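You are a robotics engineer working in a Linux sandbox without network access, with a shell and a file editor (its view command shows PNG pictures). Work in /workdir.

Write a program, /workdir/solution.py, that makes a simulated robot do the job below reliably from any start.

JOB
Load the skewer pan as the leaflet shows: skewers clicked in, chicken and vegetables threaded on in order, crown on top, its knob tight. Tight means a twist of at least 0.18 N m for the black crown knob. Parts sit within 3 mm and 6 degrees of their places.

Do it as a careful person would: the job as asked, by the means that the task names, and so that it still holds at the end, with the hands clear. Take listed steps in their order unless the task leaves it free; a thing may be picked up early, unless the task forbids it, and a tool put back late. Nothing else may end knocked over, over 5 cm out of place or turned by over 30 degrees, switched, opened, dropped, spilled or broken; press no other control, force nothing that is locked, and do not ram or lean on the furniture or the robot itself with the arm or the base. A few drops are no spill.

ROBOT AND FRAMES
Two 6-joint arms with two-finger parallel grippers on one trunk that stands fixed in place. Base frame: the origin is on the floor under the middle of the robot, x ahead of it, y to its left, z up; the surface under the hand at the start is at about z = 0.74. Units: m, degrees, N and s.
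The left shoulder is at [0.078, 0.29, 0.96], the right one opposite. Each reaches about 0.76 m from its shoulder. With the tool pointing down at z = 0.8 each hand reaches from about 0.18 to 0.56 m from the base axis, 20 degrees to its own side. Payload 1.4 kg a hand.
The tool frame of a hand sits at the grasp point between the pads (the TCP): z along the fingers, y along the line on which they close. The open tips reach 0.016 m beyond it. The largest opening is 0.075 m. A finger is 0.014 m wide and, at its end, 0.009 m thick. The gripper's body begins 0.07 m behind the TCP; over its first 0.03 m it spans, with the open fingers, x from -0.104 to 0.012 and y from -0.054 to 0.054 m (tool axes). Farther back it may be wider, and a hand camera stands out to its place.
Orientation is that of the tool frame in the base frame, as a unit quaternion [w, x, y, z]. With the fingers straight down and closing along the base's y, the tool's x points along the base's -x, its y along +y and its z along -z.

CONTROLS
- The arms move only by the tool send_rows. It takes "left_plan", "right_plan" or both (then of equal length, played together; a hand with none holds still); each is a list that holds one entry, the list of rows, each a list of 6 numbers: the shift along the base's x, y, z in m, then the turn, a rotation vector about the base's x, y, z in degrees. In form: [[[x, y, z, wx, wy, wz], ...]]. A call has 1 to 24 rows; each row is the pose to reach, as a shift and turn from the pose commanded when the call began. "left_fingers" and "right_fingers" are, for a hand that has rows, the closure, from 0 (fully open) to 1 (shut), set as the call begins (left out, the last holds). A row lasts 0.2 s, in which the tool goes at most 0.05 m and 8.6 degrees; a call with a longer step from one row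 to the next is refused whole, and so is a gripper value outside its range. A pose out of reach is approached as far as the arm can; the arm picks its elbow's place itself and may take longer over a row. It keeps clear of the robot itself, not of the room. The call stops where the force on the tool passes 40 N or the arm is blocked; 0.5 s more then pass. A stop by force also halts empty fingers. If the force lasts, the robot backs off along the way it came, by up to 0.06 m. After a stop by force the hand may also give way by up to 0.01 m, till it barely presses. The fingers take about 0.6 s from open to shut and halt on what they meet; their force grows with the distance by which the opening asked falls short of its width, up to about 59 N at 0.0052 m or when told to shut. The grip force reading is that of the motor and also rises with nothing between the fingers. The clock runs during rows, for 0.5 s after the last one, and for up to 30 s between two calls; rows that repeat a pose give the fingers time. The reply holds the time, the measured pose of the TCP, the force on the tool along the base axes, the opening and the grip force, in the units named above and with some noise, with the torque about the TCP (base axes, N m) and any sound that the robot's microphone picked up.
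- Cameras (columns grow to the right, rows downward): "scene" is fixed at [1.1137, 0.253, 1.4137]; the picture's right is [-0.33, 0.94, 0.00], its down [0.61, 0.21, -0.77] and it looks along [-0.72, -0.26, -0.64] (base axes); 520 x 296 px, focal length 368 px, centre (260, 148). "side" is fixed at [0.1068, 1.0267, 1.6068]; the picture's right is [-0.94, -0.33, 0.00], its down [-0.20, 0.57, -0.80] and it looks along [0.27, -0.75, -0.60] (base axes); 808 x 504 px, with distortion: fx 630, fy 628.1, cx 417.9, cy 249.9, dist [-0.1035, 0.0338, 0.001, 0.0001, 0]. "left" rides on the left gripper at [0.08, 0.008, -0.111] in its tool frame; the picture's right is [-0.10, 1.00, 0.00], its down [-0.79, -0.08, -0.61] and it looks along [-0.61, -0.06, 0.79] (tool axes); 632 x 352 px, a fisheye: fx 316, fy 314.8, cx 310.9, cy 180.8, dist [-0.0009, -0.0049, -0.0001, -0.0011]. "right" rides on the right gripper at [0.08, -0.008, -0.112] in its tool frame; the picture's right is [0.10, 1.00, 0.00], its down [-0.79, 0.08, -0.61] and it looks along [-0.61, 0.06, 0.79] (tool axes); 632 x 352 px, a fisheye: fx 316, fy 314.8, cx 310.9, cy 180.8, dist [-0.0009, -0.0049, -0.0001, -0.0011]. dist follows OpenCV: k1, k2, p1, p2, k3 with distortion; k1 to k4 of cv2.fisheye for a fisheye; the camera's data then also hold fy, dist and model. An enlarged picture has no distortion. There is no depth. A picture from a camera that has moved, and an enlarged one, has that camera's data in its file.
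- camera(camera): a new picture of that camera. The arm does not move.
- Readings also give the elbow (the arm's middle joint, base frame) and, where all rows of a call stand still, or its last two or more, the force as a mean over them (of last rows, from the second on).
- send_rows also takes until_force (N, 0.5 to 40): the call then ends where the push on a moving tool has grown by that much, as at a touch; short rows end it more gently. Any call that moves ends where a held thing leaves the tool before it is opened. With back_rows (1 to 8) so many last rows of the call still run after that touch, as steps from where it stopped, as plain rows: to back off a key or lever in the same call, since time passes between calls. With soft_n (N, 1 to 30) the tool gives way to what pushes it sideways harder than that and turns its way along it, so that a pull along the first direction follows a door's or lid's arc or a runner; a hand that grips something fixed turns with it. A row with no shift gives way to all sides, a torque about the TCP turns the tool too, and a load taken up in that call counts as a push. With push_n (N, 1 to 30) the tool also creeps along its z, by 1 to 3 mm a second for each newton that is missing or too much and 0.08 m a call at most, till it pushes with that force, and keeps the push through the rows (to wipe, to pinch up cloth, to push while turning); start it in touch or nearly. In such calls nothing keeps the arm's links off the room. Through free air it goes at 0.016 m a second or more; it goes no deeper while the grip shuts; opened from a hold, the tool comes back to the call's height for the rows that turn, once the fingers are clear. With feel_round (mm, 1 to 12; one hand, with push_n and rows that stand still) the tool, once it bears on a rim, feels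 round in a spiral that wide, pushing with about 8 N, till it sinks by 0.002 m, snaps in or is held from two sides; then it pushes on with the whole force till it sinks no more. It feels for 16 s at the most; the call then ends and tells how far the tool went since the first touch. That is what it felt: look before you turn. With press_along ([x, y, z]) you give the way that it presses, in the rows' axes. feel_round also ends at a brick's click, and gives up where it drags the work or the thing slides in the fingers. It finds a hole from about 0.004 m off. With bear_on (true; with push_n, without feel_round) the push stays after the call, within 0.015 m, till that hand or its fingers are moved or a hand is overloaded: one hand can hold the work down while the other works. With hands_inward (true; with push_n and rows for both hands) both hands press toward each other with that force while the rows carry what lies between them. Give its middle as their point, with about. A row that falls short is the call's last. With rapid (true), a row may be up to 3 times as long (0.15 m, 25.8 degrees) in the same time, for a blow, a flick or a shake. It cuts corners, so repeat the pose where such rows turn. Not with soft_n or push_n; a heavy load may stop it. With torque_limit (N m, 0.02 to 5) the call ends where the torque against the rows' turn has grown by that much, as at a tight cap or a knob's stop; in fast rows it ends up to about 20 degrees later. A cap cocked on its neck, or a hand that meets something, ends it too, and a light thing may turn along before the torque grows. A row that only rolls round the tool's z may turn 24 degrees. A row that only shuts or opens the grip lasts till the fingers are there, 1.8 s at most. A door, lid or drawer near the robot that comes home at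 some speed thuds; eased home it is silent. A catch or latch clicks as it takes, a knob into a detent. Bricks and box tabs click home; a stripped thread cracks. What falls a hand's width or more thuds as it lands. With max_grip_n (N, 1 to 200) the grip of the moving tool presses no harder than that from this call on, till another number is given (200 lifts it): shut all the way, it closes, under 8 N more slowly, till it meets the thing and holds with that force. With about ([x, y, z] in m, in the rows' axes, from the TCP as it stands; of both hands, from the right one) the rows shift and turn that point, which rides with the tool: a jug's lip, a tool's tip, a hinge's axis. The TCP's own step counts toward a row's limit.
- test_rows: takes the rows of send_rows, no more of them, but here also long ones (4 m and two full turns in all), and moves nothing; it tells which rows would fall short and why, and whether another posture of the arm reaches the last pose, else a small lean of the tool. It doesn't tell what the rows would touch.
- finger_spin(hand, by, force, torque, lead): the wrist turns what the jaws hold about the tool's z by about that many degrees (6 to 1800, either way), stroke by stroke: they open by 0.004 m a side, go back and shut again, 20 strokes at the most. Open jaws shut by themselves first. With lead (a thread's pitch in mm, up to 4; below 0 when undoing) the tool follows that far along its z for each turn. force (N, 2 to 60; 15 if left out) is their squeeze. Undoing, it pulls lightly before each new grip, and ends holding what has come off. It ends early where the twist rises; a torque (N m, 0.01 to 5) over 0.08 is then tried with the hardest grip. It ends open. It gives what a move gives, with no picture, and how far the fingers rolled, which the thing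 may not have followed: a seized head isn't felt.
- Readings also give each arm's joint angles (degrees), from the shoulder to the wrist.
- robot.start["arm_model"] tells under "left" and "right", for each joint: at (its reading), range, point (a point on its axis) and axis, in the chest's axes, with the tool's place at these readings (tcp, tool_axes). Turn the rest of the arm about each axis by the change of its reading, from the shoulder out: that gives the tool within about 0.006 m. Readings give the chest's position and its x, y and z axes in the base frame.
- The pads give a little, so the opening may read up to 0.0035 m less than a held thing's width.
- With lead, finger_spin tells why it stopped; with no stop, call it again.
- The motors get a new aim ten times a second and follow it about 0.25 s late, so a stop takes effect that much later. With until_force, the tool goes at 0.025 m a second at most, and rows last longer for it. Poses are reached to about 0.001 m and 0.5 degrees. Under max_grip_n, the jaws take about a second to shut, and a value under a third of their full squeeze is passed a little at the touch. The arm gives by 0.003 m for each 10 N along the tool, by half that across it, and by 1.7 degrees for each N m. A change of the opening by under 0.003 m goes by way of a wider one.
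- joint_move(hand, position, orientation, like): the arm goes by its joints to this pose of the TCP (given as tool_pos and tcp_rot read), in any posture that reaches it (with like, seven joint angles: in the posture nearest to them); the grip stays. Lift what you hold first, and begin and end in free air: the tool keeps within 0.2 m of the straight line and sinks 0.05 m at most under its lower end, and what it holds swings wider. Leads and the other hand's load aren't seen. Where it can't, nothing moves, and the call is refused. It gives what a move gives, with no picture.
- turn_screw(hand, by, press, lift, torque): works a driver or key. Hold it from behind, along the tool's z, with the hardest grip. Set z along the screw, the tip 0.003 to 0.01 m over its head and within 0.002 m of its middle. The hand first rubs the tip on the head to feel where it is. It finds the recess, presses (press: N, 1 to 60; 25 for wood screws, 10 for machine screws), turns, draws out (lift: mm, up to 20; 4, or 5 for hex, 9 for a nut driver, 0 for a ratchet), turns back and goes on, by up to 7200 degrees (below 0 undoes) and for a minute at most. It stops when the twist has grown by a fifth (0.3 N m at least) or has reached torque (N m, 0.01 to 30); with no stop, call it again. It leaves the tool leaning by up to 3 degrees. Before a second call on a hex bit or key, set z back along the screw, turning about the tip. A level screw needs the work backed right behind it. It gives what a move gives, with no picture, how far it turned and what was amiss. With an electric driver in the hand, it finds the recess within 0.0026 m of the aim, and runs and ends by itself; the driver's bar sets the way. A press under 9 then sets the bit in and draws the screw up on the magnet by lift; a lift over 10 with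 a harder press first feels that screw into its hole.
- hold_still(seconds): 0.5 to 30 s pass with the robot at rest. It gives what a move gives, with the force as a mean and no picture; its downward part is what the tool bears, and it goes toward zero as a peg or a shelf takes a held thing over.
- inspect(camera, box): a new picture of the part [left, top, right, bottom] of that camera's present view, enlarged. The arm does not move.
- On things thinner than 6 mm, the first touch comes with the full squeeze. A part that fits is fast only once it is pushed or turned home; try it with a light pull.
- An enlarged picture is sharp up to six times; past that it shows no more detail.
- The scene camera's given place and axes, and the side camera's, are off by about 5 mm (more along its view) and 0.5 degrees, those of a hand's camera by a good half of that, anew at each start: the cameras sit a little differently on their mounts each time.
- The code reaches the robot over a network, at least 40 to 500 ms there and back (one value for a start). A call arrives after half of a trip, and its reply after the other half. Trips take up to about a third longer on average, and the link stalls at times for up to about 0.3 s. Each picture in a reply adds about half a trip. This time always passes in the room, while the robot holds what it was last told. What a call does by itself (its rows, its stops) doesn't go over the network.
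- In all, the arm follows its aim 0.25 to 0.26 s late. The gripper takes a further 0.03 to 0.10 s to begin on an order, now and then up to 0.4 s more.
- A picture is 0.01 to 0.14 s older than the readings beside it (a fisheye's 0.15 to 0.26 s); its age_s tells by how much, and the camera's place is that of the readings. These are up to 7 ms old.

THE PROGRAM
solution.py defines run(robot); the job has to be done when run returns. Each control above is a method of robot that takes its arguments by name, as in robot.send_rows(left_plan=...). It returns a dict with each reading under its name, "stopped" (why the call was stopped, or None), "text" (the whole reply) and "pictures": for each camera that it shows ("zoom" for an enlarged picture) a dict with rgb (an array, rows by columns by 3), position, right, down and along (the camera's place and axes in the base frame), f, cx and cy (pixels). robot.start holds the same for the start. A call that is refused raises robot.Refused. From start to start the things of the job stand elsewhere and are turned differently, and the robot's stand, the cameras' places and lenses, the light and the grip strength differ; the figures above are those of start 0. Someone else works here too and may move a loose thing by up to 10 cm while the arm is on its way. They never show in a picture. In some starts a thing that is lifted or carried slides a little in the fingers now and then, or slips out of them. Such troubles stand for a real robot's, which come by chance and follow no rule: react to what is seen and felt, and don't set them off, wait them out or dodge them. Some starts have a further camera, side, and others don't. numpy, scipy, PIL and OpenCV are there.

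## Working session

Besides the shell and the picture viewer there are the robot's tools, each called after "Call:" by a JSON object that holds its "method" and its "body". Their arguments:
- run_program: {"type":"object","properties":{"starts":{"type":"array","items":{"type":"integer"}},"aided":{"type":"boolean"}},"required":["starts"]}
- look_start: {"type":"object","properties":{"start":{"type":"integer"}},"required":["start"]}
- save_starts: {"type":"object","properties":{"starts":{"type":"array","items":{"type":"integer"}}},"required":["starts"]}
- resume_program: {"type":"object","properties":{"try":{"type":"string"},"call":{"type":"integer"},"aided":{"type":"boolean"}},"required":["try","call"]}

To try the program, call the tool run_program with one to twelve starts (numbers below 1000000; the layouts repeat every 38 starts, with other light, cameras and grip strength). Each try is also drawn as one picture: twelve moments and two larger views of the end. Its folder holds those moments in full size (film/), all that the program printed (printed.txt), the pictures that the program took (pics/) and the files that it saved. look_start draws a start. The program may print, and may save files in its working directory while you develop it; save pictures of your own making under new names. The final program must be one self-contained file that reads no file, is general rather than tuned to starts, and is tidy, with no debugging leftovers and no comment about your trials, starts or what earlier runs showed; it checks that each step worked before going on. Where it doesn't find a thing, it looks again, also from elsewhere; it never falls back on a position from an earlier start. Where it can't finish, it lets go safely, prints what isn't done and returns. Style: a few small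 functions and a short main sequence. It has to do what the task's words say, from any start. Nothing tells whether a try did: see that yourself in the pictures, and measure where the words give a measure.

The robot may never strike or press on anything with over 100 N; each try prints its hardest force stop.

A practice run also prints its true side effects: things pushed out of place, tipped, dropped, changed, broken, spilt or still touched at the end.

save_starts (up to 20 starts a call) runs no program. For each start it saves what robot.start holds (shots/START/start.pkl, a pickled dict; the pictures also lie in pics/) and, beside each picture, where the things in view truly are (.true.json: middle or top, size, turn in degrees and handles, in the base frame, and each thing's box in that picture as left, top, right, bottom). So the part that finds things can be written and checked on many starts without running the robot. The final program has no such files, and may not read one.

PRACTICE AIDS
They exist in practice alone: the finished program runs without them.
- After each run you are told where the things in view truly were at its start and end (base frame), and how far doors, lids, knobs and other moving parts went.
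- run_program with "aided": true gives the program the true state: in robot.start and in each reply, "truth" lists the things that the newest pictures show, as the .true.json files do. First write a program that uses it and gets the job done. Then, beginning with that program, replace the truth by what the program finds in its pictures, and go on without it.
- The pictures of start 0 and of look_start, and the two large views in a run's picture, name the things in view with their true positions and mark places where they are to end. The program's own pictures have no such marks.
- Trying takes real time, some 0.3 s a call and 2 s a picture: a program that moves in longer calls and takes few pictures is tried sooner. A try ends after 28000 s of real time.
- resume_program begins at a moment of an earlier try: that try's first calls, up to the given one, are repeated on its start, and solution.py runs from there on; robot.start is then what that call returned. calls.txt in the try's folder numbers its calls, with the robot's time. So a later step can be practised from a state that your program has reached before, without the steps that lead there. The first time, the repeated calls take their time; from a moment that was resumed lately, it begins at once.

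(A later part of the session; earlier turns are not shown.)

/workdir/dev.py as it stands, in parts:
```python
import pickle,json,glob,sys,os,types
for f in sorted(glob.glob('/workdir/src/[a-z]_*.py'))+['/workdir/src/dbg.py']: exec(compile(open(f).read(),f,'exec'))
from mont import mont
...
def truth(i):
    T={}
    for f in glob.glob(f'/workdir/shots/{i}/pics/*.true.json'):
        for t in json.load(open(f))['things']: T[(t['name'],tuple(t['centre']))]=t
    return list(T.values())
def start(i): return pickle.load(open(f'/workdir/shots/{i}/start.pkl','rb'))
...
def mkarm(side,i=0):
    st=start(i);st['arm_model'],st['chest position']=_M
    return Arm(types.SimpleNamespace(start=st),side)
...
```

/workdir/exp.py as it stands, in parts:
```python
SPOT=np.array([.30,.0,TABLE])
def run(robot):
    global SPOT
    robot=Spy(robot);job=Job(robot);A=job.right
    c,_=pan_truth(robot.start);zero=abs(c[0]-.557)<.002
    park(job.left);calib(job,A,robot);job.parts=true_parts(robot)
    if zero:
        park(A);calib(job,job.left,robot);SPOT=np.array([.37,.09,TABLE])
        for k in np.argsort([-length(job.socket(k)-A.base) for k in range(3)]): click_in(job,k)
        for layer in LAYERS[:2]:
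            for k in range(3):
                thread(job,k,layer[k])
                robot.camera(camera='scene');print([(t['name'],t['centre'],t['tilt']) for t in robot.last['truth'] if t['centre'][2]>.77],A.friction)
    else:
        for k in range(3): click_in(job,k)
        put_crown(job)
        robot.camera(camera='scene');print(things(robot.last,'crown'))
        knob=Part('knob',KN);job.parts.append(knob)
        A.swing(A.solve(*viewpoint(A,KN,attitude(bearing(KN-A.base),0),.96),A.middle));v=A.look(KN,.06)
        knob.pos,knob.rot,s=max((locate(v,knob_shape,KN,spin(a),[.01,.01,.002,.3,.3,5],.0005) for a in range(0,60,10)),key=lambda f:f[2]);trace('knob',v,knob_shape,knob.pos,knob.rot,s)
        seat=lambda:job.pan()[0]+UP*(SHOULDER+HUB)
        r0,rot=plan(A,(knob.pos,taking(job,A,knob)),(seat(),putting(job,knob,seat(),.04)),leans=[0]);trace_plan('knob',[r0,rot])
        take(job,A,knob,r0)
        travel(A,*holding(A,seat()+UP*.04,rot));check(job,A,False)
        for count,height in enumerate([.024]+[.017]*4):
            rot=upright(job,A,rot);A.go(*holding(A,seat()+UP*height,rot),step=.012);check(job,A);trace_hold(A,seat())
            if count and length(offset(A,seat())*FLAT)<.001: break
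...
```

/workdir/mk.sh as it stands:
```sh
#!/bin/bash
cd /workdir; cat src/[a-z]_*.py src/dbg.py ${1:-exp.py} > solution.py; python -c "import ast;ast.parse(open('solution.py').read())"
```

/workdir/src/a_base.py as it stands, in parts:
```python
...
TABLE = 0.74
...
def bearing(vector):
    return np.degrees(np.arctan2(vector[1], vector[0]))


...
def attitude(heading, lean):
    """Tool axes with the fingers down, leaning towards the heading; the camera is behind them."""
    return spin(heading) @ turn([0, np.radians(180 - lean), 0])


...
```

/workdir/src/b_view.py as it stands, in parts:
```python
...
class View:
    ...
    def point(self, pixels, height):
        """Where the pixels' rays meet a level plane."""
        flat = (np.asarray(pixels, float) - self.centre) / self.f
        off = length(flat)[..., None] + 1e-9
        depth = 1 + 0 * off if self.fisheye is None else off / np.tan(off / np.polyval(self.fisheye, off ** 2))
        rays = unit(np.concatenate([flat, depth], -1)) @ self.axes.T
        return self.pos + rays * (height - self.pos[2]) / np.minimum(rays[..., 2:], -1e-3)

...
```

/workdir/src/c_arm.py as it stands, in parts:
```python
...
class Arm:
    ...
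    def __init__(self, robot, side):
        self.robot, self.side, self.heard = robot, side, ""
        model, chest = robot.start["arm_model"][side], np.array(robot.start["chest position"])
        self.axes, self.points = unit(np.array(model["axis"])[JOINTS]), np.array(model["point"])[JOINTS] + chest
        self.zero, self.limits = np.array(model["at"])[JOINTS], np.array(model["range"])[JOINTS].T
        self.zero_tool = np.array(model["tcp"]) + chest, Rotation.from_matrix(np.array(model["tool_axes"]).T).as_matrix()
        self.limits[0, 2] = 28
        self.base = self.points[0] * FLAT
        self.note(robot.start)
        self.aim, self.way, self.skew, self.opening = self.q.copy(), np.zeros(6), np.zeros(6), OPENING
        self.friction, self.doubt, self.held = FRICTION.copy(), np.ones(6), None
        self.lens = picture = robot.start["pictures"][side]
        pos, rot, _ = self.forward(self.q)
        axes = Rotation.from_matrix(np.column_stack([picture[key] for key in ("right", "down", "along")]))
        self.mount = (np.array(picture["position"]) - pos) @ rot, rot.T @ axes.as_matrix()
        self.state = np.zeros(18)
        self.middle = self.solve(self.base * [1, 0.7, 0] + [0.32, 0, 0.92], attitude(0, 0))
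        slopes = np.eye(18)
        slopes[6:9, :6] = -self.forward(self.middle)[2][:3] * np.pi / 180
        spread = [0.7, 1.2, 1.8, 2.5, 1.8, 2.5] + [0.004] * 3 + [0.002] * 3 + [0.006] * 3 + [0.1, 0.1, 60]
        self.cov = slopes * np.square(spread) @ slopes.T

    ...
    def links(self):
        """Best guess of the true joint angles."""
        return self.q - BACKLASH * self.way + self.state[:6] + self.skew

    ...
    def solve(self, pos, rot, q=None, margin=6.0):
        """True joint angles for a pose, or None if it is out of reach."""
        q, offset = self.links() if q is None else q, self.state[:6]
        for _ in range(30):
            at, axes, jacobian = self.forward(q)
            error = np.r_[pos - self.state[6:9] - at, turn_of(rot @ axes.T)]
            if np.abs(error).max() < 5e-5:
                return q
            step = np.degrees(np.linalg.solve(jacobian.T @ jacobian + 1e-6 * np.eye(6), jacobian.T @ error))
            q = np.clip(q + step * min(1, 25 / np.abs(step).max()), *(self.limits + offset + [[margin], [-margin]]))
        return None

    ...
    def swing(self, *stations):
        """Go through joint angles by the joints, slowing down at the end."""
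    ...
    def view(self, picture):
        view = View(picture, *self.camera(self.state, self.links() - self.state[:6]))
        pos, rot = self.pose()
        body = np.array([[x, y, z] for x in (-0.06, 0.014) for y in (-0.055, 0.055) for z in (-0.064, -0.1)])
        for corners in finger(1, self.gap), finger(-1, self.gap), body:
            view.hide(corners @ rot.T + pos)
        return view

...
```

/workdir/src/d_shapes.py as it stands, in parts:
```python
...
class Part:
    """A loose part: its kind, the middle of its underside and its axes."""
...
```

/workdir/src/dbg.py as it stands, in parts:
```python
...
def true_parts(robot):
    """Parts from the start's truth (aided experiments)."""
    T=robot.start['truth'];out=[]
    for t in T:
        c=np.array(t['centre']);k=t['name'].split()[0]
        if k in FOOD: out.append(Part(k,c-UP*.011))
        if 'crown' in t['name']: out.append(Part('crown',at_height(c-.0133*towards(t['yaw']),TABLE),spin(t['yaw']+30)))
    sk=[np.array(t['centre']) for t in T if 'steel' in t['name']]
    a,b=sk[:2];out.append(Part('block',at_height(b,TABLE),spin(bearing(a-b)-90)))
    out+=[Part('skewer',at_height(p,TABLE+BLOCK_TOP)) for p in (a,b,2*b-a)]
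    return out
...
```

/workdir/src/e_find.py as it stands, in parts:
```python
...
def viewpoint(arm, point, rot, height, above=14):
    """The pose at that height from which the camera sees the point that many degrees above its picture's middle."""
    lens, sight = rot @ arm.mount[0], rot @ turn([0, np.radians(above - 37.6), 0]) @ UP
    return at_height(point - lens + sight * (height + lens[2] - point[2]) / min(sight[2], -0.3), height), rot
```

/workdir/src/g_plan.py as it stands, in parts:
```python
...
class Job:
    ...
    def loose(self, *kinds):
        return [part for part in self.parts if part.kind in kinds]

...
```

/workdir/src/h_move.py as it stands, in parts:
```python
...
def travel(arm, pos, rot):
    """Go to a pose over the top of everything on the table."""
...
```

View /workdir/pics/m.png

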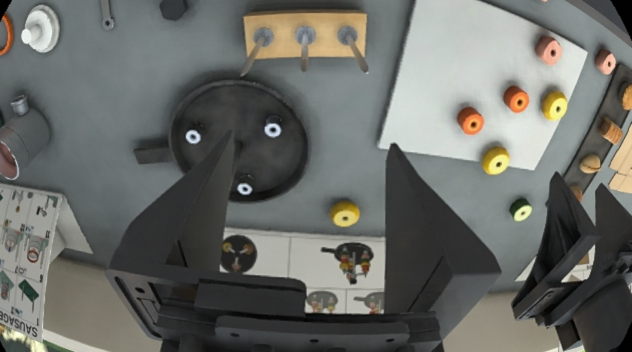

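```bash
cd /workdir && python - <<'E'
from dev import *
A=mkarm('right',24);v=A.view(start(24)['pictures']['right']);p=v.point([173,8],.76);print(p*1000)
s=open('exp.py').read().replace('SPOT=np.array([.30,.0,TABLE])','SPOT=np.array([.30,.0,TABLE]);KN=np.array([%.3f,%.3f,TABLE])'%tuple(p[:2]))
s=s.replace("job.parts=true_parts(robot)","job.parts=true_parts(robot)+[Part('knob',KN)]*(not zero)").replace("knob=Part('knob',KN);job.parts.append(knob)","knob=job.loose('knob')[0]")
s=s.replace("A.swing(A.solve(*viewpoint(A,KN,attitude(bearing(KN-A.base),0),.96),A.middle))","travel(A,*viewpoint(A,KN,attitude(bearing(KN-A.base),0),.9,20))")
open('exp.py','w').write(s)
s=open('src/c_arm.py').read()
s=s.replace("""            q = np.clip(q + step * min(1, 25 / np.abs(step).max()), *(self.limits + offset + [[margin], [-margin]]))
""","""            q, last = np.clip(q + step * min(1, 25 / np.abs(step).max()), *limits), q
            if np.abs(q - last).max() < 0.02 * min(25, np.abs(step).max()):
                break
""").replace("q, offset = self.links() if q is None else q, self.state[:6]","q, limits = self.links() if q is None else q, self.limits + self.state[:6] + [[margin], [-margin]]").replace("for _ in range(30):","for _ in range(16):")
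open('src/c_arm.py','w').write(s)
s=open('src/dbg.py').read()
s=s.replace("T=robot.start['truth'];out=[]","T=robot.start['truth'];out=[]").replace("a,b=sk[:2];","a,b=sorted(sk,key=lambda p:-p[1])[:2];")
open('src/dbg.py','w').write(s)
print([ (t['name'],t['centre'],t['yaw']) for t in truth(24) if 'round' not in t['name'] and 'chunk' not in t['name']])
E
./mk.sh
```

```text
[ 259.05 -300.75  760.00]
[('skewer pan', [0.462, -0.258, 0.821], -79.0), ('three-armed crown', [0.238, -0.412, 0.749], -86.0), ('steel skewer', [0.285, -0.108, 0.823], -82.0), ('steel skewer', [0.291, -0.152, 0.823], -82.0)]
```

Call:
{"method": "run_program", "body": {"starts": [0,24], "aided": true}}

```text
start 0: the program crashed; ended at 216 s after 110 calls; force stops 0; side effects: sk courgette2 is still touched; picture: runs/023_start0/film.png
truly, at the start (base frame, m): skewer pan middle [0.551, -0.165, 0.821], turned -97.0 degrees; squash round middle [0.5, 0.166, 0.761], turned -84.0 degrees; chicken chunk middle [0.444, 0.419, 0.751], turned -33.0 degrees; courgette round middle [0.292, 0.334, 0.757], turned 111.0 degrees; carrot round middle [0.559, 0.088, 0.751], turned -105.0 degrees; courgette round middle [0.441, 0.076, 0.761], turned 95.0 degrees; chicken chunk middle [0.634, 0.079, 0.751], turned 67.0 degrees; courgette round middle [0.299, 0.163, 0.758], turned 1.0 degrees; squash round middle [0.385, 0.182, 0.761], turned -118.0 degrees; carrot round middle [0.511, 0.236, 0.761], turned -61.0 degrees; chicken chunk middle [0.479, 0.359, 0.761], turned -90.0 degrees; carrot round middle [0.28, 0.022, 0.751], turned 40.0 degrees; squash round middle [0.355, 0.007, 0.751], turned -80.0 degrees; three-armed crown middle [0.347, -0.294, 0.749], turned -76.0 degrees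; steel skewer middle [0.325, -0.064, 0.823], turned -72.0 degrees; steel skewer middle [0.339, -0.107, 0.823], turned -72.0 degrees
truly, at the end (base frame, m): skewer pan middle [0.551, -0.165, 0.821], turned -97.0 degrees; squash round middle [0.5, 0.166, 0.761], turned -84.0 degrees; chicken chunk middle [0.444, 0.419, 0.751], turned -33.0 degrees; courgette round middle [0.292, 0.334, 0.757], turned 111.0 degrees; carrot round middle [0.559, 0.088, 0.751], turned -105.0 degrees; courgette round middle [0.441, 0.076, 0.761], turned 95.0 degrees; chicken chunk middle [0.634, 0.079, 0.751], turned 67.0 degrees; courgette round middle [0.514, -0.179, 0.936], turned -32.0 degrees; squash round middle [0.385, 0.182, 0.761], turned -118.0 degrees; carrot round middle [0.511, 0.236, 0.761], turned -61.0 degrees; chicken chunk middle [0.479, 0.359, 0.761], turned -90.0 degrees; carrot round middle [0.28, 0.022, 0.751], turned 40.0 degrees; squash round middle [0.355, 0.007, 0.751], turned -80.0 degrees; three-armed crown middle [0.347, -0.294, 0.749], turned -76.0 degrees; steel skewer middle [0.518, -0.181, 0.823], turned -129.0 degrees; steel skewer middle [0.531, -0.074, 0.823], turned -156.0 degrees
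 -57.0]
  [46] pan 0.87 [ 555.3 -130.5  740.0] [  0.1   0.1 -97.3]
  hold t 172.9 off [ 0.5 -0.0 11.6] tilt [0.7 0.4] in hand [13.1  0.7 82.6] F [-0.3, -1.3, 3.2] gap 0.0045
  [47] skewer 0.94 [ 517.2 -180.5  793.5] [ -0.4   0.2 -56.9]
  [48] pan 0.95 [ 556.0 -131.1  740.7] [  0.1  -0.1 -97.3]
  hold t 175.7 off [-1.2 -0.1  4.5] tilt [0.5 0.2] in hand [13.0  0.7 82.6] F [14.4, 3.5, 0.8] gap 0.0045
  [49] skewer 0.95 [ 517.3 -180.3  776.2] [ -0.3   0.2 -56.8]
  [50] pan 0.80 [ 555.4 -131.3  739.6] [ -0.1   0.0 -97.4]
  hold t 178.8 off [ -0.5   0.4 -11.9] tilt [0.2 0.1] in hand [13.0  0.7 82.6] F [13.8, 2.4, 1.0] gap 0.0045
   SOUND 94 ['heard: snap']
plan courgette [(15, 63), (15, 30)]
  [51] courgette 0.91 [305.2 163.3 747.5] [  0.6 -20.6   2.0]
  [52] face 0.69 [304.8 163.6 748.2] [  1.2 -22.5   1.9]
  [53] courgette 0.86 [302.3 165.5 748.9] [  0.8 -22.8   2.0]
  [54] face 0.79 [302.0 165.2 749.2] [  0.4 -22.8   2.0]
  grasp t 199.2 err [ 2.4 -7.0 -0.5] [-0.7  0.3 -0.2] F [0.5, -0.3, 4.6] gap 0.0678 []
  [55] courgette 0.88 [302.7 165.1 749.4] [  0.5 -22.8   2.0]
  [56] face 0.82 [302.4 164.8 749.8] [  0.3 -22.9   2.1]
  grasp t 201.8 err [ 2.3  0.0 -0.2] [ 0.4 -0.6 -0.3] F [-3.6, -9.6, 1.9] gap 0.0678 []
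  lifted t 208.0 p [298.0 166.8 802.1] F [1.8, 2.6, -4.7] gap 0.0456 []
  [57] courgette 0.77 [ 518.3 -180.8  925.6] [ -7.3 -21.7 -30.6]
  [58] face 0.64 [ 518.0 -180.6  925.3] [ -8.6 -21.8 -30.4]
  [59] pan 0.59 [ 555.4 -130.7  740.2] [  0.0   0.0 -97.2]
Traceback (most recent call last):
  File "solution.py", line 1026, in run
    thread(job,k,layer[k])
    ~~~~~~^^^^^^^^^^^^^^^^
  File "solution.py", line 910, in thread
    rot = slip_on(job, seat, rot, entry, 0.024, 0.002)
  File "solution.py", line 812, in slip_on
    arm.go(*holding(arm, seat() + UP * (entry + height), rot), step=0.012)
    ~~~~~~^^^^^^^^^^^^^^^^^^^^^^^^^^^^^^^^^^^^^^^^^^^^^^^^^^^^^^^^^^^^^^^^
  File "solution.py", line 367, in go
    self.follow(eased([self.links()] + self.straight(pos, rot, step)), **options)
                                       ~~~~~~~~~~~~~^^^^^^^^^^^^^^^^
  File "solution.py", line 362, in straight
    raise Trouble("the %s arm does not reach %s" % (self.side, np.round(pos, 2)))
<run_path>.Trouble: the right arm does not reach [ 0.5 -0.2  0.9]

start 24: the program crashed; ended at 121 s after 83 calls; force stops 0; side effects: none; picture: runs/023_start24/film.png
truly, at the start (base frame, m): skewer pan middle [0.462, -0.258, 0.821], turned -79.0 degrees; squash round middle [0.423, 0.157, 0.761], turned 145.0 degrees; chicken chunk middle [0.154, 0.129, 0.751], turned -54.0 degrees; courgette round middle [0.609, 0.185, 0.751], turned 38.0 degrees; carrot round middle [0.319, 0.143, 0.761], turned -65.0 degrees; courgette round middle [0.528, 0.29, 0.751], turned 30.0 degrees; chicken chunk middle [0.207, 0.314, 0.751], turned 121.0 degrees; courgette round middle [0.517, 0.042, 0.751], turned 54.0 degrees; squash round middle [0.31, 0.223, 0.761], turned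 40.0 degrees; carrot round middle [0.367, 0.082, 0.761], turned -48.0 degrees; chicken chunk middle [0.235, 0.168, 0.761], turned 121.0 degrees; carrot round middle [0.179, -0.075, 0.751], turned 14.0 degrees; squash round middle [0.567, -0.056, 0.751], turned 119.0 degrees; three-armed crown middle [0.238, -0.412, 0.749], turned -86.0 degrees; steel skewer middle [0.285, -0.108, 0.823], turned -82.0 degrees; steel skewer middle [0.291, -0.152, 0.823], turned -82.0 degrees
truly, at the end (base frame, m): skewer pan middle [0.462, -0.258, 0.821], turned -79.0 degrees; squash round middle [0.423, 0.157, 0.761], turned 145.0 degrees; chicken chunk middle [0.154, 0.129, 0.751], turned -54.0 degrees; courgette round middle [0.609, 0.185, 0.751], turned 38.0 degrees; carrot round middle [0.319, 0.143, 0.761], turned -65.0 degrees; courgette round middle [0.528, 0.29, 0.751], turned 30.0 degrees; chicken chunk middle [0.207, 0.314, 0.751], turned 121.0 degrees; courgette round middle [0.517, 0.042, 0.751], turned 54.0 degrees; squash round middle [0.31, 0.223, 0.761], turned 40.0 degrees; carrot round middle [0.367, 0.082, 0.761], turned -48.0 degrees; chicken chunk middle [0.235, 0.168, 0.761], turned 121.0 degrees; carrot round middle [0.179, -0.075, 0.751], turned 14.0 degrees; squash round middle [0.567, -0.056, 0.751], turned 119.0 degrees; three-armed crown middle [0.238, -0.412, 0.749], turned -86.0 degrees; steel skewer middle [0.415, -0.178, 0.823], turned -103.0 degrees; steel skewer middle [0.517, -0.214, 0.823], turned -15.0 degrees
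0), (10, 19)]
  [32] skewer 0.98 [ 284.4 -103.4  771.2] [ 0.5  0.3 -0.0]
  [33] skewer 0.96 [ 284.0 -103.4  771.3] [0.6 0.3 0.0]
  grasp t 91.5 err [ 0.3 -1.1  1.8] [ 0.0 -0.0 -0.1] F [1.5, -0.4, 3.5] gap 0.03 []
  lifted t 94.8 p [ 283.0 -106.0  891.2] F [0.2, -1.4, -5.6] gap 0.005 []
  [34] skewer 0.90 [ 414.3 -182.7  818.5] [ -0.0  -1.1 -21.7]
  [35] pan 0.78 [ 454.8 -221.5  739.8] [  0.1   0.1 -79.2]
  [36] skewer 0.93 [ 412.8 -175.8  800.9] [  0.0   0.5 -21.6]
  [37] pan 0.85 [ 455.0 -225.1  740.8] [ -0.1  -0.2 -79.5]
  hold t 100.1 off [-1.8  2.0 11.9] tilt [ 0.6 -0.3] in hand [12.8  1.0 83.3] F [0.5, 0.0, 3.2] gap 0.005
  [38] skewer 0.89 [ 411.2 -174.3  794.6] [  0.0   0.7 -21.4]
  [39] pan 0.95 [ 455.3 -222.6  740.3] [  0.1  -0.0 -79.3]
  hold t 101.7 off [-3.7  1.4  5.8] tilt [ 0.7 -0.1] in hand [12.8  1.0 83.3] F [0.4, 0.5, 3.1] gap 0.005
  [40] skewer 0.88 [ 412.2 -175.3  794.1] [  0.0   0.4 -21.5]
  [41] pan 0.89 [ 454.0 -224.0  739.8] [ -0.1   0.0 -79.4]
  hold t 103.0 off [-1.6  1.6  5.8] tilt [ 0.3 -0.1] in hand [12.8  1.0 83.4] F [9.8, 4.2, 0.1] gap 0.005
  [42] skewer 0.88 [ 413.0 -175.7  794.3] [  0.0   0.3 -21.4]
  [43] pan 0.89 [ 454.5 -223.6  739.9] [ -0.0   0.0 -79.4]
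  hold t 104.3 off [-1.2  0.8  5.9] tilt [ 0.3 -0.1] in hand [12.8  1.0 83.4] F [6.9, 3.8, -0.7] gap 0.005
  [44] skewer 0.89 [ 413.4 -175.7  795.0] [  0.1   0.2 -21.4]
  [45] pan 0.88 [ 455.0 -223.5  740.5] [  0.1  -0.0 -79.4]
  hold t 105.8 off [-1.2  0.7  6.1] tilt [ 0.3 -0.1] in hand [12.8  1.0 83.4] F [6.6, 2.5, -1.9] gap 0.005
  [46] skewer 0.87 [ 413.9 -175.9  776.7] [ -0.1   0.1 -21.4]
  [47] pan 0.95 [ 454.4 -223.3  739.5] [ -0.0   0.0 -79.4]
  hold t 108.0 off [ -0.1   0.3 -11.4] tilt [0.0 0.1] in hand [12.8  1.0 83.3] F [0.2, 0.8, 3.3] gap 0.005
   SOUND 77 ['heard: snap']
plan crown [(10, -74), (10, 22)]
  [48] crown 0.10 [ 240.8 -400.7  741.0] [ -0.1   0.0 -55.8]
Traceback (most recent call last):
  File "solution.py", line 1030, in run
    put_crown(job)
    ~~~~~~~~~^^^^^
  File "solution.py", line 941, in put_crown
    take(job, arm, crown, attitudes[0])
    ~~~~^^^^^^^^^^^^^^^^^^^^^^^^^^^^^^^
  File "solution.py", line 755, in take
    raise Trouble("the %s is not where it was" % part.kind)
<run_path>.Trouble: the crown is not where it was
```

```bash
cd /workdir; ls; wc -l src/*; cat mk.sh
```

```text
dev.py
exp.py
exp2.py
exp3.py
exp4.py
exp_fr.py
g3.py
g4.py
g5.py
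g6.py
k4.py
k5.py
kd.pkl
mk.sh
mont.py
old
old_arm.py
old_vis.py
p1.py
pics
runs
shots
solution.py
src
start0
   64 src/a_base.py
  130 src/b_view.py
  196 src/c_arm.py
  127 src/d_shapes.py
   67 src/dbg.py
   71 src/e_find.py
  125 src/g_plan.py
  139 src/h_move.py
   95 src/j_steps.py
 1014 total
#!/bin/bash
cd /workdir; cat src/[a-z]_*.py src/dbg.py ${1:-exp.py} > solution.py; python -c "import ast;ast.parse(open('solution.py').read())"
```

```bash
cd /workdir; cat src/a_base.py src/b_view.py src/c_arm.py
```

```text
"""Loads the skewer pan: skewers, four layers of food, crown and knob."""
from functools import lru_cache

import cv2
import numpy as np
from scipy.spatial.transform import Rotation

UP = np.array([0.0, 0.0, 1.0])
FLAT = np.array([1.0, 1.0, 0.0])
TABLE = 0.74


class Trouble(Exception):
    """A step did not work."""


# ---------------------------------------------------------------- geometry

def turn(vector):
    """Rotation matrix of a rotation vector in radians."""
    return cv2.Rodrigues(np.asarray(vector, float))[0]


def turn_of(matrix):
    """Rotation vector in radians of a rotation matrix."""
    return Rotation.from_matrix(matrix).as_rotvec()


def spin(degrees):
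    """Rotation about the vertical."""
    return turn(UP * np.radians(degrees))


def length(vector):
    return np.linalg.norm(vector, axis=-1)


def unit(vector):
    return vector / (length(vector)[..., None] + 1e-12)


def bearing(vector):
    return np.degrees(np.arctan2(vector[1], vector[0]))


def towards(degrees):
    """Level unit vectors at these bearings."""
    angle = np.radians(degrees)
    return np.stack([np.cos(angle), np.sin(angle), 0 * angle], -1)


def at_height(point, height):
    return point * FLAT + height * UP


def attitude(heading, lean):
    """Tool axes with the fingers down, leaning towards the heading; the camera is behind them."""
    return spin(heading) @ turn([0, np.radians(180 - lean), 0])


def slopes_of(function, x, step=1e-5):
    """A function's value and its numerical Jacobian, the parameters along the last axis."""
    value = function(x)
    return value, np.stack([(function(x + step * way) - value) / step for way in np.eye(len(x))], -1)


# ---------------------------------------------------------------- pictures

def sample(image, pixels):
    """Interpolated image values; zero outside."""
    flat = pixels.reshape(-1, 2).astype(np.float32)
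    padded = np.resize(flat, (-(-len(flat) // 1024), 1024, 2))
    values = cv2.remap(image, padded, None, cv2.INTER_LINEAR)
    return values.reshape(-1, *image.shape[2:])[:len(flat)].reshape(*pixels.shape[:-1], *image.shape[2:])


class View:
    """A hand camera's picture. Its axes are the columns right, down and along."""

    def __init__(self, picture, pos, axes):
        self.rgb, self.pos, self.axes = np.asarray(picture["rgb"]), pos, axes
        self.f = np.array([picture["f"], picture.get("fy", picture["f"])])
        self.centre = np.array([picture["cx"], picture["cy"]]) - 0.5
        self.fisheye = [*picture["dist"][::-1], 1] if picture.get("model") == "fisheye" else None
        self.clear = np.pad(np.ones(np.array(self.rgb.shape[:2]) - 6, np.float32), 3)
        self.gradients = {}

    def project(self, local):
        if self.fisheye is None:
            return local[..., :2] / np.maximum(local[..., 2:], 1e-3) * self.f + self.centre
        angle = np.arctan2(length(local[..., :2]), local[..., 2])[..., None]
        return unit(local[..., :2]) * angle * np.polyval(self.fisheye, angle ** 2) * self.f + self.centre

    def pixels(self, points):
        return self.project((points - self.pos) @ self.axes)

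    def point(self, pixels, height):
        """Where the pixels' rays meet a level plane."""
        flat = (np.asarray(pixels, float) - self.centre) / self.f
        off = length(flat)[..., None] + 1e-9
        depth = 1 + 0 * off if self.fisheye is None else off / np.tan(off / np.polyval(self.fisheye, off ** 2))
        rays = unit(np.concatenate([flat, depth], -1)) @ self.axes.T
        return self.pos + rays * (height - self.pos[2]) / np.minimum(rays[..., 2:], -1e-3)

    def hide(self, corners):
        """Leave out the part of the picture that a convex body covers."""
        share = np.linspace(0, 1, 6)[:, None, None, None]
        pixels = self.pixels(corners * share + corners[:, None] * (1 - share)).reshape(-1, 2)
        cv2.fillConvexPoly(self.clear, cv2.convexHull(np.clip(pixels, -9999, 9999).astype(np.int32)), 0)

    def outline(self, edges):
        """Pixels and normals of edge samples, each a point and a tangent."""
        pixels = self.pixels(edges[..., 0, :])
        way = self.pixels(edges[..., 0, :] + 1e-4 * edges[..., 1, :]) - pixels
        return pixels, unit(way[..., ::-1] * [1, -1])

    def contrast(self, pixels, normals, blur):
        """Between 0 and 1: how clearly the colour changes across each normal and not along the edge."""
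        if blur not in self.gradients:
            soft = cv2.GaussianBlur(np.sqrt(self.rgb.astype(np.float32) * 128), (0, 0), blur)
            self.gradients[blur] = [cv2.Sobel(soft, -1, dx, 1 - dx) * np.float32(0.2 * np.hypot(blur, 1))
                                    for dx in (1, 0)]
        gx, gy = (sample(image, pixels) for image in self.gradients[blur])
        nx, ny = normals[..., :1].astype(np.float32), normals[..., 1:].astype(np.float32)
        across = np.maximum(length(gx * nx + gy * ny) - length(gy * nx - gx * ny), 0)
        return across / (across + 10) * sample(self.clear, pixels)

    def nearest_edges(self, pixels, normals, reach):
        """For each sample the distance along its normal to the best edge within reach, and a weight."""
        offsets = np.linspace(-reach, reach, 25)
        found = self.contrast(pixels[:, None] + offsets[:, None] * normals[:, None], normals[:, None],
                              max(0.8, round(reach / 5)))
        middle = found[:, 1:-1]
        peaks = np.where((middle >= found[:, :-2]) & (middle > found[:, 2:]), middle, 0)
        rows, best = np.arange(len(pixels)), np.argmax(peaks * np.exp(-(offsets[1:-1] / reach) ** 2), 1)
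        a, b, c = (found[rows, best + k] for k in range(3))
        offset = offsets[best + 1] + reach / 24 * np.clip((a - c) / np.minimum(a - 2 * b + c, -1e-6), -1, 1)
        return offset, np.clip(peaks[rows, best] / 0.3 - 0.3, 0, 1) * (sample(self.clear, pixels) > 0.5)


def fit(view, shape, place, mean, cov, detail=0.00025):
    """Kalman update of parameters by the edges of a shape.

    place(x) gives the shape's position and axes in the view's frame, shape(eye) its edge samples as seen from
    there, which are good to about detail. Returns the parameters, their covariance and the share of the visible outline that lies on edges.
    """
    def outline(x):
        pos, rot = place(x)
        edges = shape((view.pos - pos) @ rot)
        pixels, normals = view.outline(edges @ rot.T + [pos, 0 * pos])
        return pixels, normals, slopes_of(lambda y: view.pixels(edges[:, 0] @ place(y)[1].T + place(y)[0]), x)[1]

    x, prior = mean, np.linalg.inv(cov)
    pixels, normals, slopes = outline(x)
    grain = max(0.6, detail * view.f[0] / length(place(x)[0] - view.pos))
    seen = sample(view.clear, pixels) > 0.5
    if seen.sum() < 12:
        return mean, cov, 0.0
    shift = slopes[seen].mean(0)
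    spread = shift @ cov @ shift.T + np.eye(2)
    far = min(3 * np.sqrt(spread.max()), 60 * grain)
    grid = np.mgrid[-far:far:2.5 * grain, -far:far:2.5 * grain].reshape(2, -1).T
    odds = np.sum(grid @ np.linalg.inv(spread) * grid, 1)
    score = view.contrast(pixels + grid[odds < 12, None], normals, round(2.5 * grain)).mean(1)
    x = x + cov @ shift.T @ np.linalg.solve(spread, grid[odds < 12][np.argmax(score * (1 - 0.015 * odds[odds < 12]))])
    for reach in np.array([12, 9, 6, 4, 3, 3]) * grain:
        pixels, normals, slopes = outline(x)
        offset, weight = view.nearest_edges(pixels, normals, reach)
        slopes, step = np.einsum("nk,nkp->np", normals, slopes), 0 * x
        for _ in range(5):
            trust = weight / (1 + (4 * (offset - slopes @ step) / reach) ** 2) / (2 * grain) ** 2
            known = prior + slopes.T * trust @ slopes
            step = np.linalg.solve(known, slopes.T @ (trust * offset) + prior @ (mean - x))
        x = x + step
    hits = np.sum(weight * (np.abs(offset - slopes @ step) < 1.3 * grain))
    return x, np.linalg.inv(known), hits / max(sample(view.clear, pixels).sum(), 25)


def ring(centre, radius, count, first=0.0, last=360.0):
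    """Edge samples of a level arc."""
    out = towards(first + (last - first) * (np.arange(count) + 0.5) / count)
    return np.stack([centre + radius * out, np.cross(UP, out)], 1)


def line(first, last, count):
    first, last = np.array(first, float), np.array(last, float)
    share = (np.arange(count)[:, None] + 0.5) / count
    return np.stack([first + share * (last - first), 0 * share + unit(last - first)], 1)


def flanks(eye, axis, profile, count):
    """Edge samples of both sides of an upright rod or cone; profile is two pairs of radius and height."""
    side = unit(np.cross(UP, axis - eye))
    return np.vstack([line(*[axis + way * r * side + z * UP for r, z in profile], count) for way in (-1, 1)])


# ---------------------------------------------------------------- arms

JOINTS = [0, 1, 3, 4, 5, 6]
FRICTION = np.array([0.38, 1.35, 1.05, 1.2, 1.0, 0.8])
BACKLASH = np.array([0.18, 0.08, 0.05, 0.12, 0.17, 0.2])
STIFFNESS = np.radians([80, 80, 80, 10, 10, 10])
OPENING = 0.075


def finger(side, gap):
    """Corners of a finger in the tool frame, with a small margin."""
    corners = np.array([[0.005, -0.001, 0.021], [-0.005, -0.001, 0.021], [0.005, 0.006, 0.021],
                        [0.012, -0.001, -0.07], [0.012, 0.03, -0.055], [-0.06, -0.001, -0.06],
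                        [-0.06, 0.02, -0.06], [0.012, 0.03, -0.07]])
    return (corners + [0, gap / 2, 0]) * [1, side, 1]


def eased(path):
    """The path without its first point, with a long last step drawn out."""
    shares = [0.6, 0.9] if np.abs(path[-1] - path[-2]).max() > 2.5 else []
    return path[1:-1] + [path[-2] + share * (path[-1] - path[-2]) for share in shares] + path[-1:]


class Arm:
    """One arm, with what has been learnt about how its true pose differs from its readings.

    state: joint offsets (6), shift of the base (3), shift and turn of the camera on its mount (6), and the
    pan's x, y and turn, which is the landmark for all of these.
    """

    def __init__(self, robot, side):
        self.robot, self.side, self.heard = robot, side, ""
        model, chest = robot.start["arm_model"][side], np.array(robot.start["chest position"])
        self.axes, self.points = unit(np.array(model["axis"])[JOINTS]), np.array(model["point"])[JOINTS] + chest
        self.zero, self.limits = np.array(model["at"])[JOINTS], np.array(model["range"])[JOINTS].T
        self.zero_tool = np.array(model["tcp"]) + chest, Rotation.from_matrix(np.array(model["tool_axes"]).T).as_matrix()
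        self.limits[0, 2] = 28
        self.base = self.points[0] * FLAT
        self.note(robot.start)
        self.aim, self.way, self.skew, self.opening = self.q.copy(), np.zeros(6), np.zeros(6), OPENING
        self.friction, self.doubt, self.held = FRICTION.copy(), np.ones(6), None
        self.lens = picture = robot.start["pictures"][side]
        pos, rot, _ = self.forward(self.q)
        axes = Rotation.from_matrix(np.column_stack([picture[key] for key in ("right", "down", "along")]))
        self.mount = (np.array(picture["position"]) - pos) @ rot, rot.T @ axes.as_matrix()
        self.state = np.zeros(18)
        self.middle = self.solve(self.base * [1, 0.7, 0] + [0.32, 0, 0.92], attitude(0, 0))
        slopes = np.eye(18)
        slopes[6:9, :6] = -self.forward(self.middle)[2][:3] * np.pi / 180
        spread = [0.7, 1.2, 1.8, 2.5, 1.8, 2.5] + [0.004] * 3 + [0.002] * 3 + [0.006] * 3 + [0.1, 0.1, 60]
        self.cov = slopes * np.square(spread) @ slopes.T

    def note(self, reply):
        self.reply = reply
        self.heard += " ".join(text for text in reply.get("text", "").split("\n") if text.startswith("heard"))
        self.q = np.array(reply[self.side + "_joint angles"])[JOINTS]
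        self.gap = reply[self.side + "_finger_gap"]

    def forward(self, q):
        """Tool position, tool axes and Jacobian at joint angles q, as the readings have them."""
        rot, shift, axes, points = np.eye(3), np.zeros(3), [], []
        for axis, point, angle in zip(self.axes, self.points, np.radians(q - self.zero)):
            axes.append(rot @ axis)
            points.append(rot @ point + shift)
            step = turn(axis * angle)
            shift, rot = shift + rot @ (point - step @ point), rot @ step
        pos = rot @ self.zero_tool[0] + shift
        return pos, rot @ self.zero_tool[1], np.hstack([np.cross(axes, pos - points), axes]).T

    def links(self):
        """Best guess of the true joint angles."""
        return self.q - BACKLASH * self.way + self.state[:6] + self.skew

    def pose(self):
        pos, rot, _ = self.forward(self.links())
        return pos + self.state[6:9], rot

    def camera(self, state, q):
        pos, rot, _ = self.forward(q + state[:6])
        return pos + state[6:9] + rot @ (self.mount[0] + state[9:12]), rot @ turn(state[12:15]) @ self.mount[1]

    def solve(self, pos, rot, q=None, margin=6.0):
        """True joint angles for a pose, or None if it is out of reach."""
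        q, limits = self.links() if q is None else q, self.limits + self.state[:6] + [[margin], [-margin]]
        for _ in range(16):
            at, axes, jacobian = self.forward(q)
            error = np.r_[pos - self.state[6:9] - at, turn_of(rot @ axes.T)]
            if np.abs(error).max() < 5e-5:
                return q
            step = np.degrees(np.linalg.solve(jacobian.T @ jacobian + 1e-6 * np.eye(6), jacobian.T @ error))
            q, last = np.clip(q + step * min(1, 25 / np.abs(step).max()), *limits), q
            if np.abs(q - last).max() < 0.02 * min(25, np.abs(step).max()):
                break
        return None

    def send(self, aims, **options):
        """Play joint aims as rows, split up as the limits of a row and a call require."""
        rows, aims = [self.aim], list(aims)
        while aims:
            (p0, r0, _), (p1, r1, _) = self.forward(rows[-1]), self.forward(aims[0])
            if length(p1 - p0) > 0.049 or np.degrees(length(turn_of(r1 @ r0.T))) > 8.4:
                aims.insert(0, (rows[-1] + aims[0]) / 2)
            else:
                rows.append(aims.pop(0))
        for first in range(1, len(rows), 24):
            pos, rot, _ = self.forward(self.aim)
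            poses = [self.forward(q) for q in rows[first:first + 24]]
            options[self.side + "_plan"] = [[[*(p - pos), *np.degrees(turn_of(r @ rot.T))] for p, r, _ in poses]]
            options[self.side + "_fingers"] = float(np.clip(1 - self.opening / OPENING, 0, 1))
            self.note(self.robot.send_rows(**options))
            self.aim = rows[first:first + 24][-1]
            if self.reply["stopped"]:
                self.resume()
                raise Trouble("the %s arm was stopped: %s" % (self.side, self.reply["stopped"]))
            if "out of reach" in self.reply["text"]:
                self.doubt = np.full(6, 30.0)

    def resume(self):
        """Take up control again after a move that the robot has steered or ended by itself."""
        self.aim, self.doubt = self.q.copy(), np.full(6, 30.0)

    def lead(self, q):
        """How far each motor's aim must be ahead of its reading to keep it moving; more under a load."""
        load = 1 + np.array([0, 2.2, 0, 0, 0, 0]) * (length((self.forward(q)[0] - self.base) * FLAT) - 0.45)
        return self.friction * load * self.way

    def follow(self, path, push=0.0, free=True, **options):
        """Pass through true joint angles, pushing down with a force; a free move teaches the friction."""
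        aims, at, aim, run = [], self.links(), self.aim, np.zeros(6)
        for q in path:
            moves = ((q - at) * self.way > 0.02) | (np.abs(q - at) > 0.12)
            way = np.where(moves, np.sign(q - at), self.way)
            run = run * (way == self.way) + np.abs(q - at) * moves
            self.way, at = way, np.where(moves, q, at)
            wanted = at - self.state[:6] - self.skew + BACKLASH * way + self.lead(q)
            aim = np.where(moves | (not free), wanted, aim)
            aims.append(aim - push * self.forward(q)[2][2] / STIFFNESS)
        before = self.q
        self.send(aims + aims[-1:], **options)
        if free:
            moved = (run > 0.5) & (np.abs(self.q - before) > 0.3) | (self.doubt > 5) & (run > 3)
            miss = (self.aim - self.q - self.lead(self.q)) * moved
            gain = self.doubt / (self.doubt + 2)
            self.aim = self.aim - gain * miss
            self.friction += 0.12 * np.clip(miss * (1 - gain), -0.4, 0.4) * self.way
            self.doubt = self.doubt * (1 - gain * moved) + 0.06

    def swing(self, *stations):
        """Go through joint angles by the joints, slowing down at the end."""
        path = [self.links()]
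        for q in stations:
            count = int(np.abs(q - path[-1]).max() / 6.5) + 1
            path += list(np.linspace(path[-1], q, count + 1)[1:])
        self.skew = np.zeros(6)
        self.follow(eased(path))

    def straight(self, pos, rot, step=0.035, start=None):
        """Joint angles along a straight line."""
        q = self.links() if start is None else start
        p0, r0, _ = self.forward(q)
        p0, swing, path = p0 + self.state[6:9], turn_of(rot @ r0.T), []
        count = int(max(length(pos - p0) / step, np.degrees(length(swing)) / 6.5)) + 1
        for share in np.arange(1, count + 1) / count:
            q = self.solve(p0 + (pos - p0) * share, turn(swing * share) @ r0, q, margin=0.0)
            if q is None:
                raise Trouble("the %s arm does not reach %s" % (self.side, np.round(pos, 2)))
            path.append(q)
        return path

    def go(self, pos, rot, step=0.035, **options):
        self.follow(eased([self.links()] + self.straight(pos, rot, step)), **options)

    def grip(self, opening, **options):
        self.opening = opening
        self.send([self.aim], **options)

    def view(self, picture):
        view = View(picture, *self.camera(self.state, self.links() - self.state[:6]))
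        pos, rot = self.pose()
        body = np.array([[x, y, z] for x in (-0.06, 0.014) for y in (-0.055, 0.055) for z in (-0.064, -0.1)])
        for corners in finger(1, self.gap), finger(-1, self.gap), body:
            view.hide(corners @ rot.T + pos)
        return view

    def look(self, point=None, radius=0.03):
        """A new picture; given a point, an enlarged one of what lies within radius of it."""
        if point is None:
            return self.view(self.robot.camera(camera=self.side)["pictures"][self.side])
        whole = self.view(self.lens)
        size = np.array(whole.rgb.shape[1::-1])
        half = np.clip(radius * whole.f[0] / length(point - whole.pos), 50, size[1] / 2)
        middle = np.clip(whole.pixels(point), half, size - half)
        box = [int(value) for value in (*(middle - half), *(middle + half))]
        return self.view(self.robot.inspect(camera=self.side, box=box)["pictures"]["zoom"])
```

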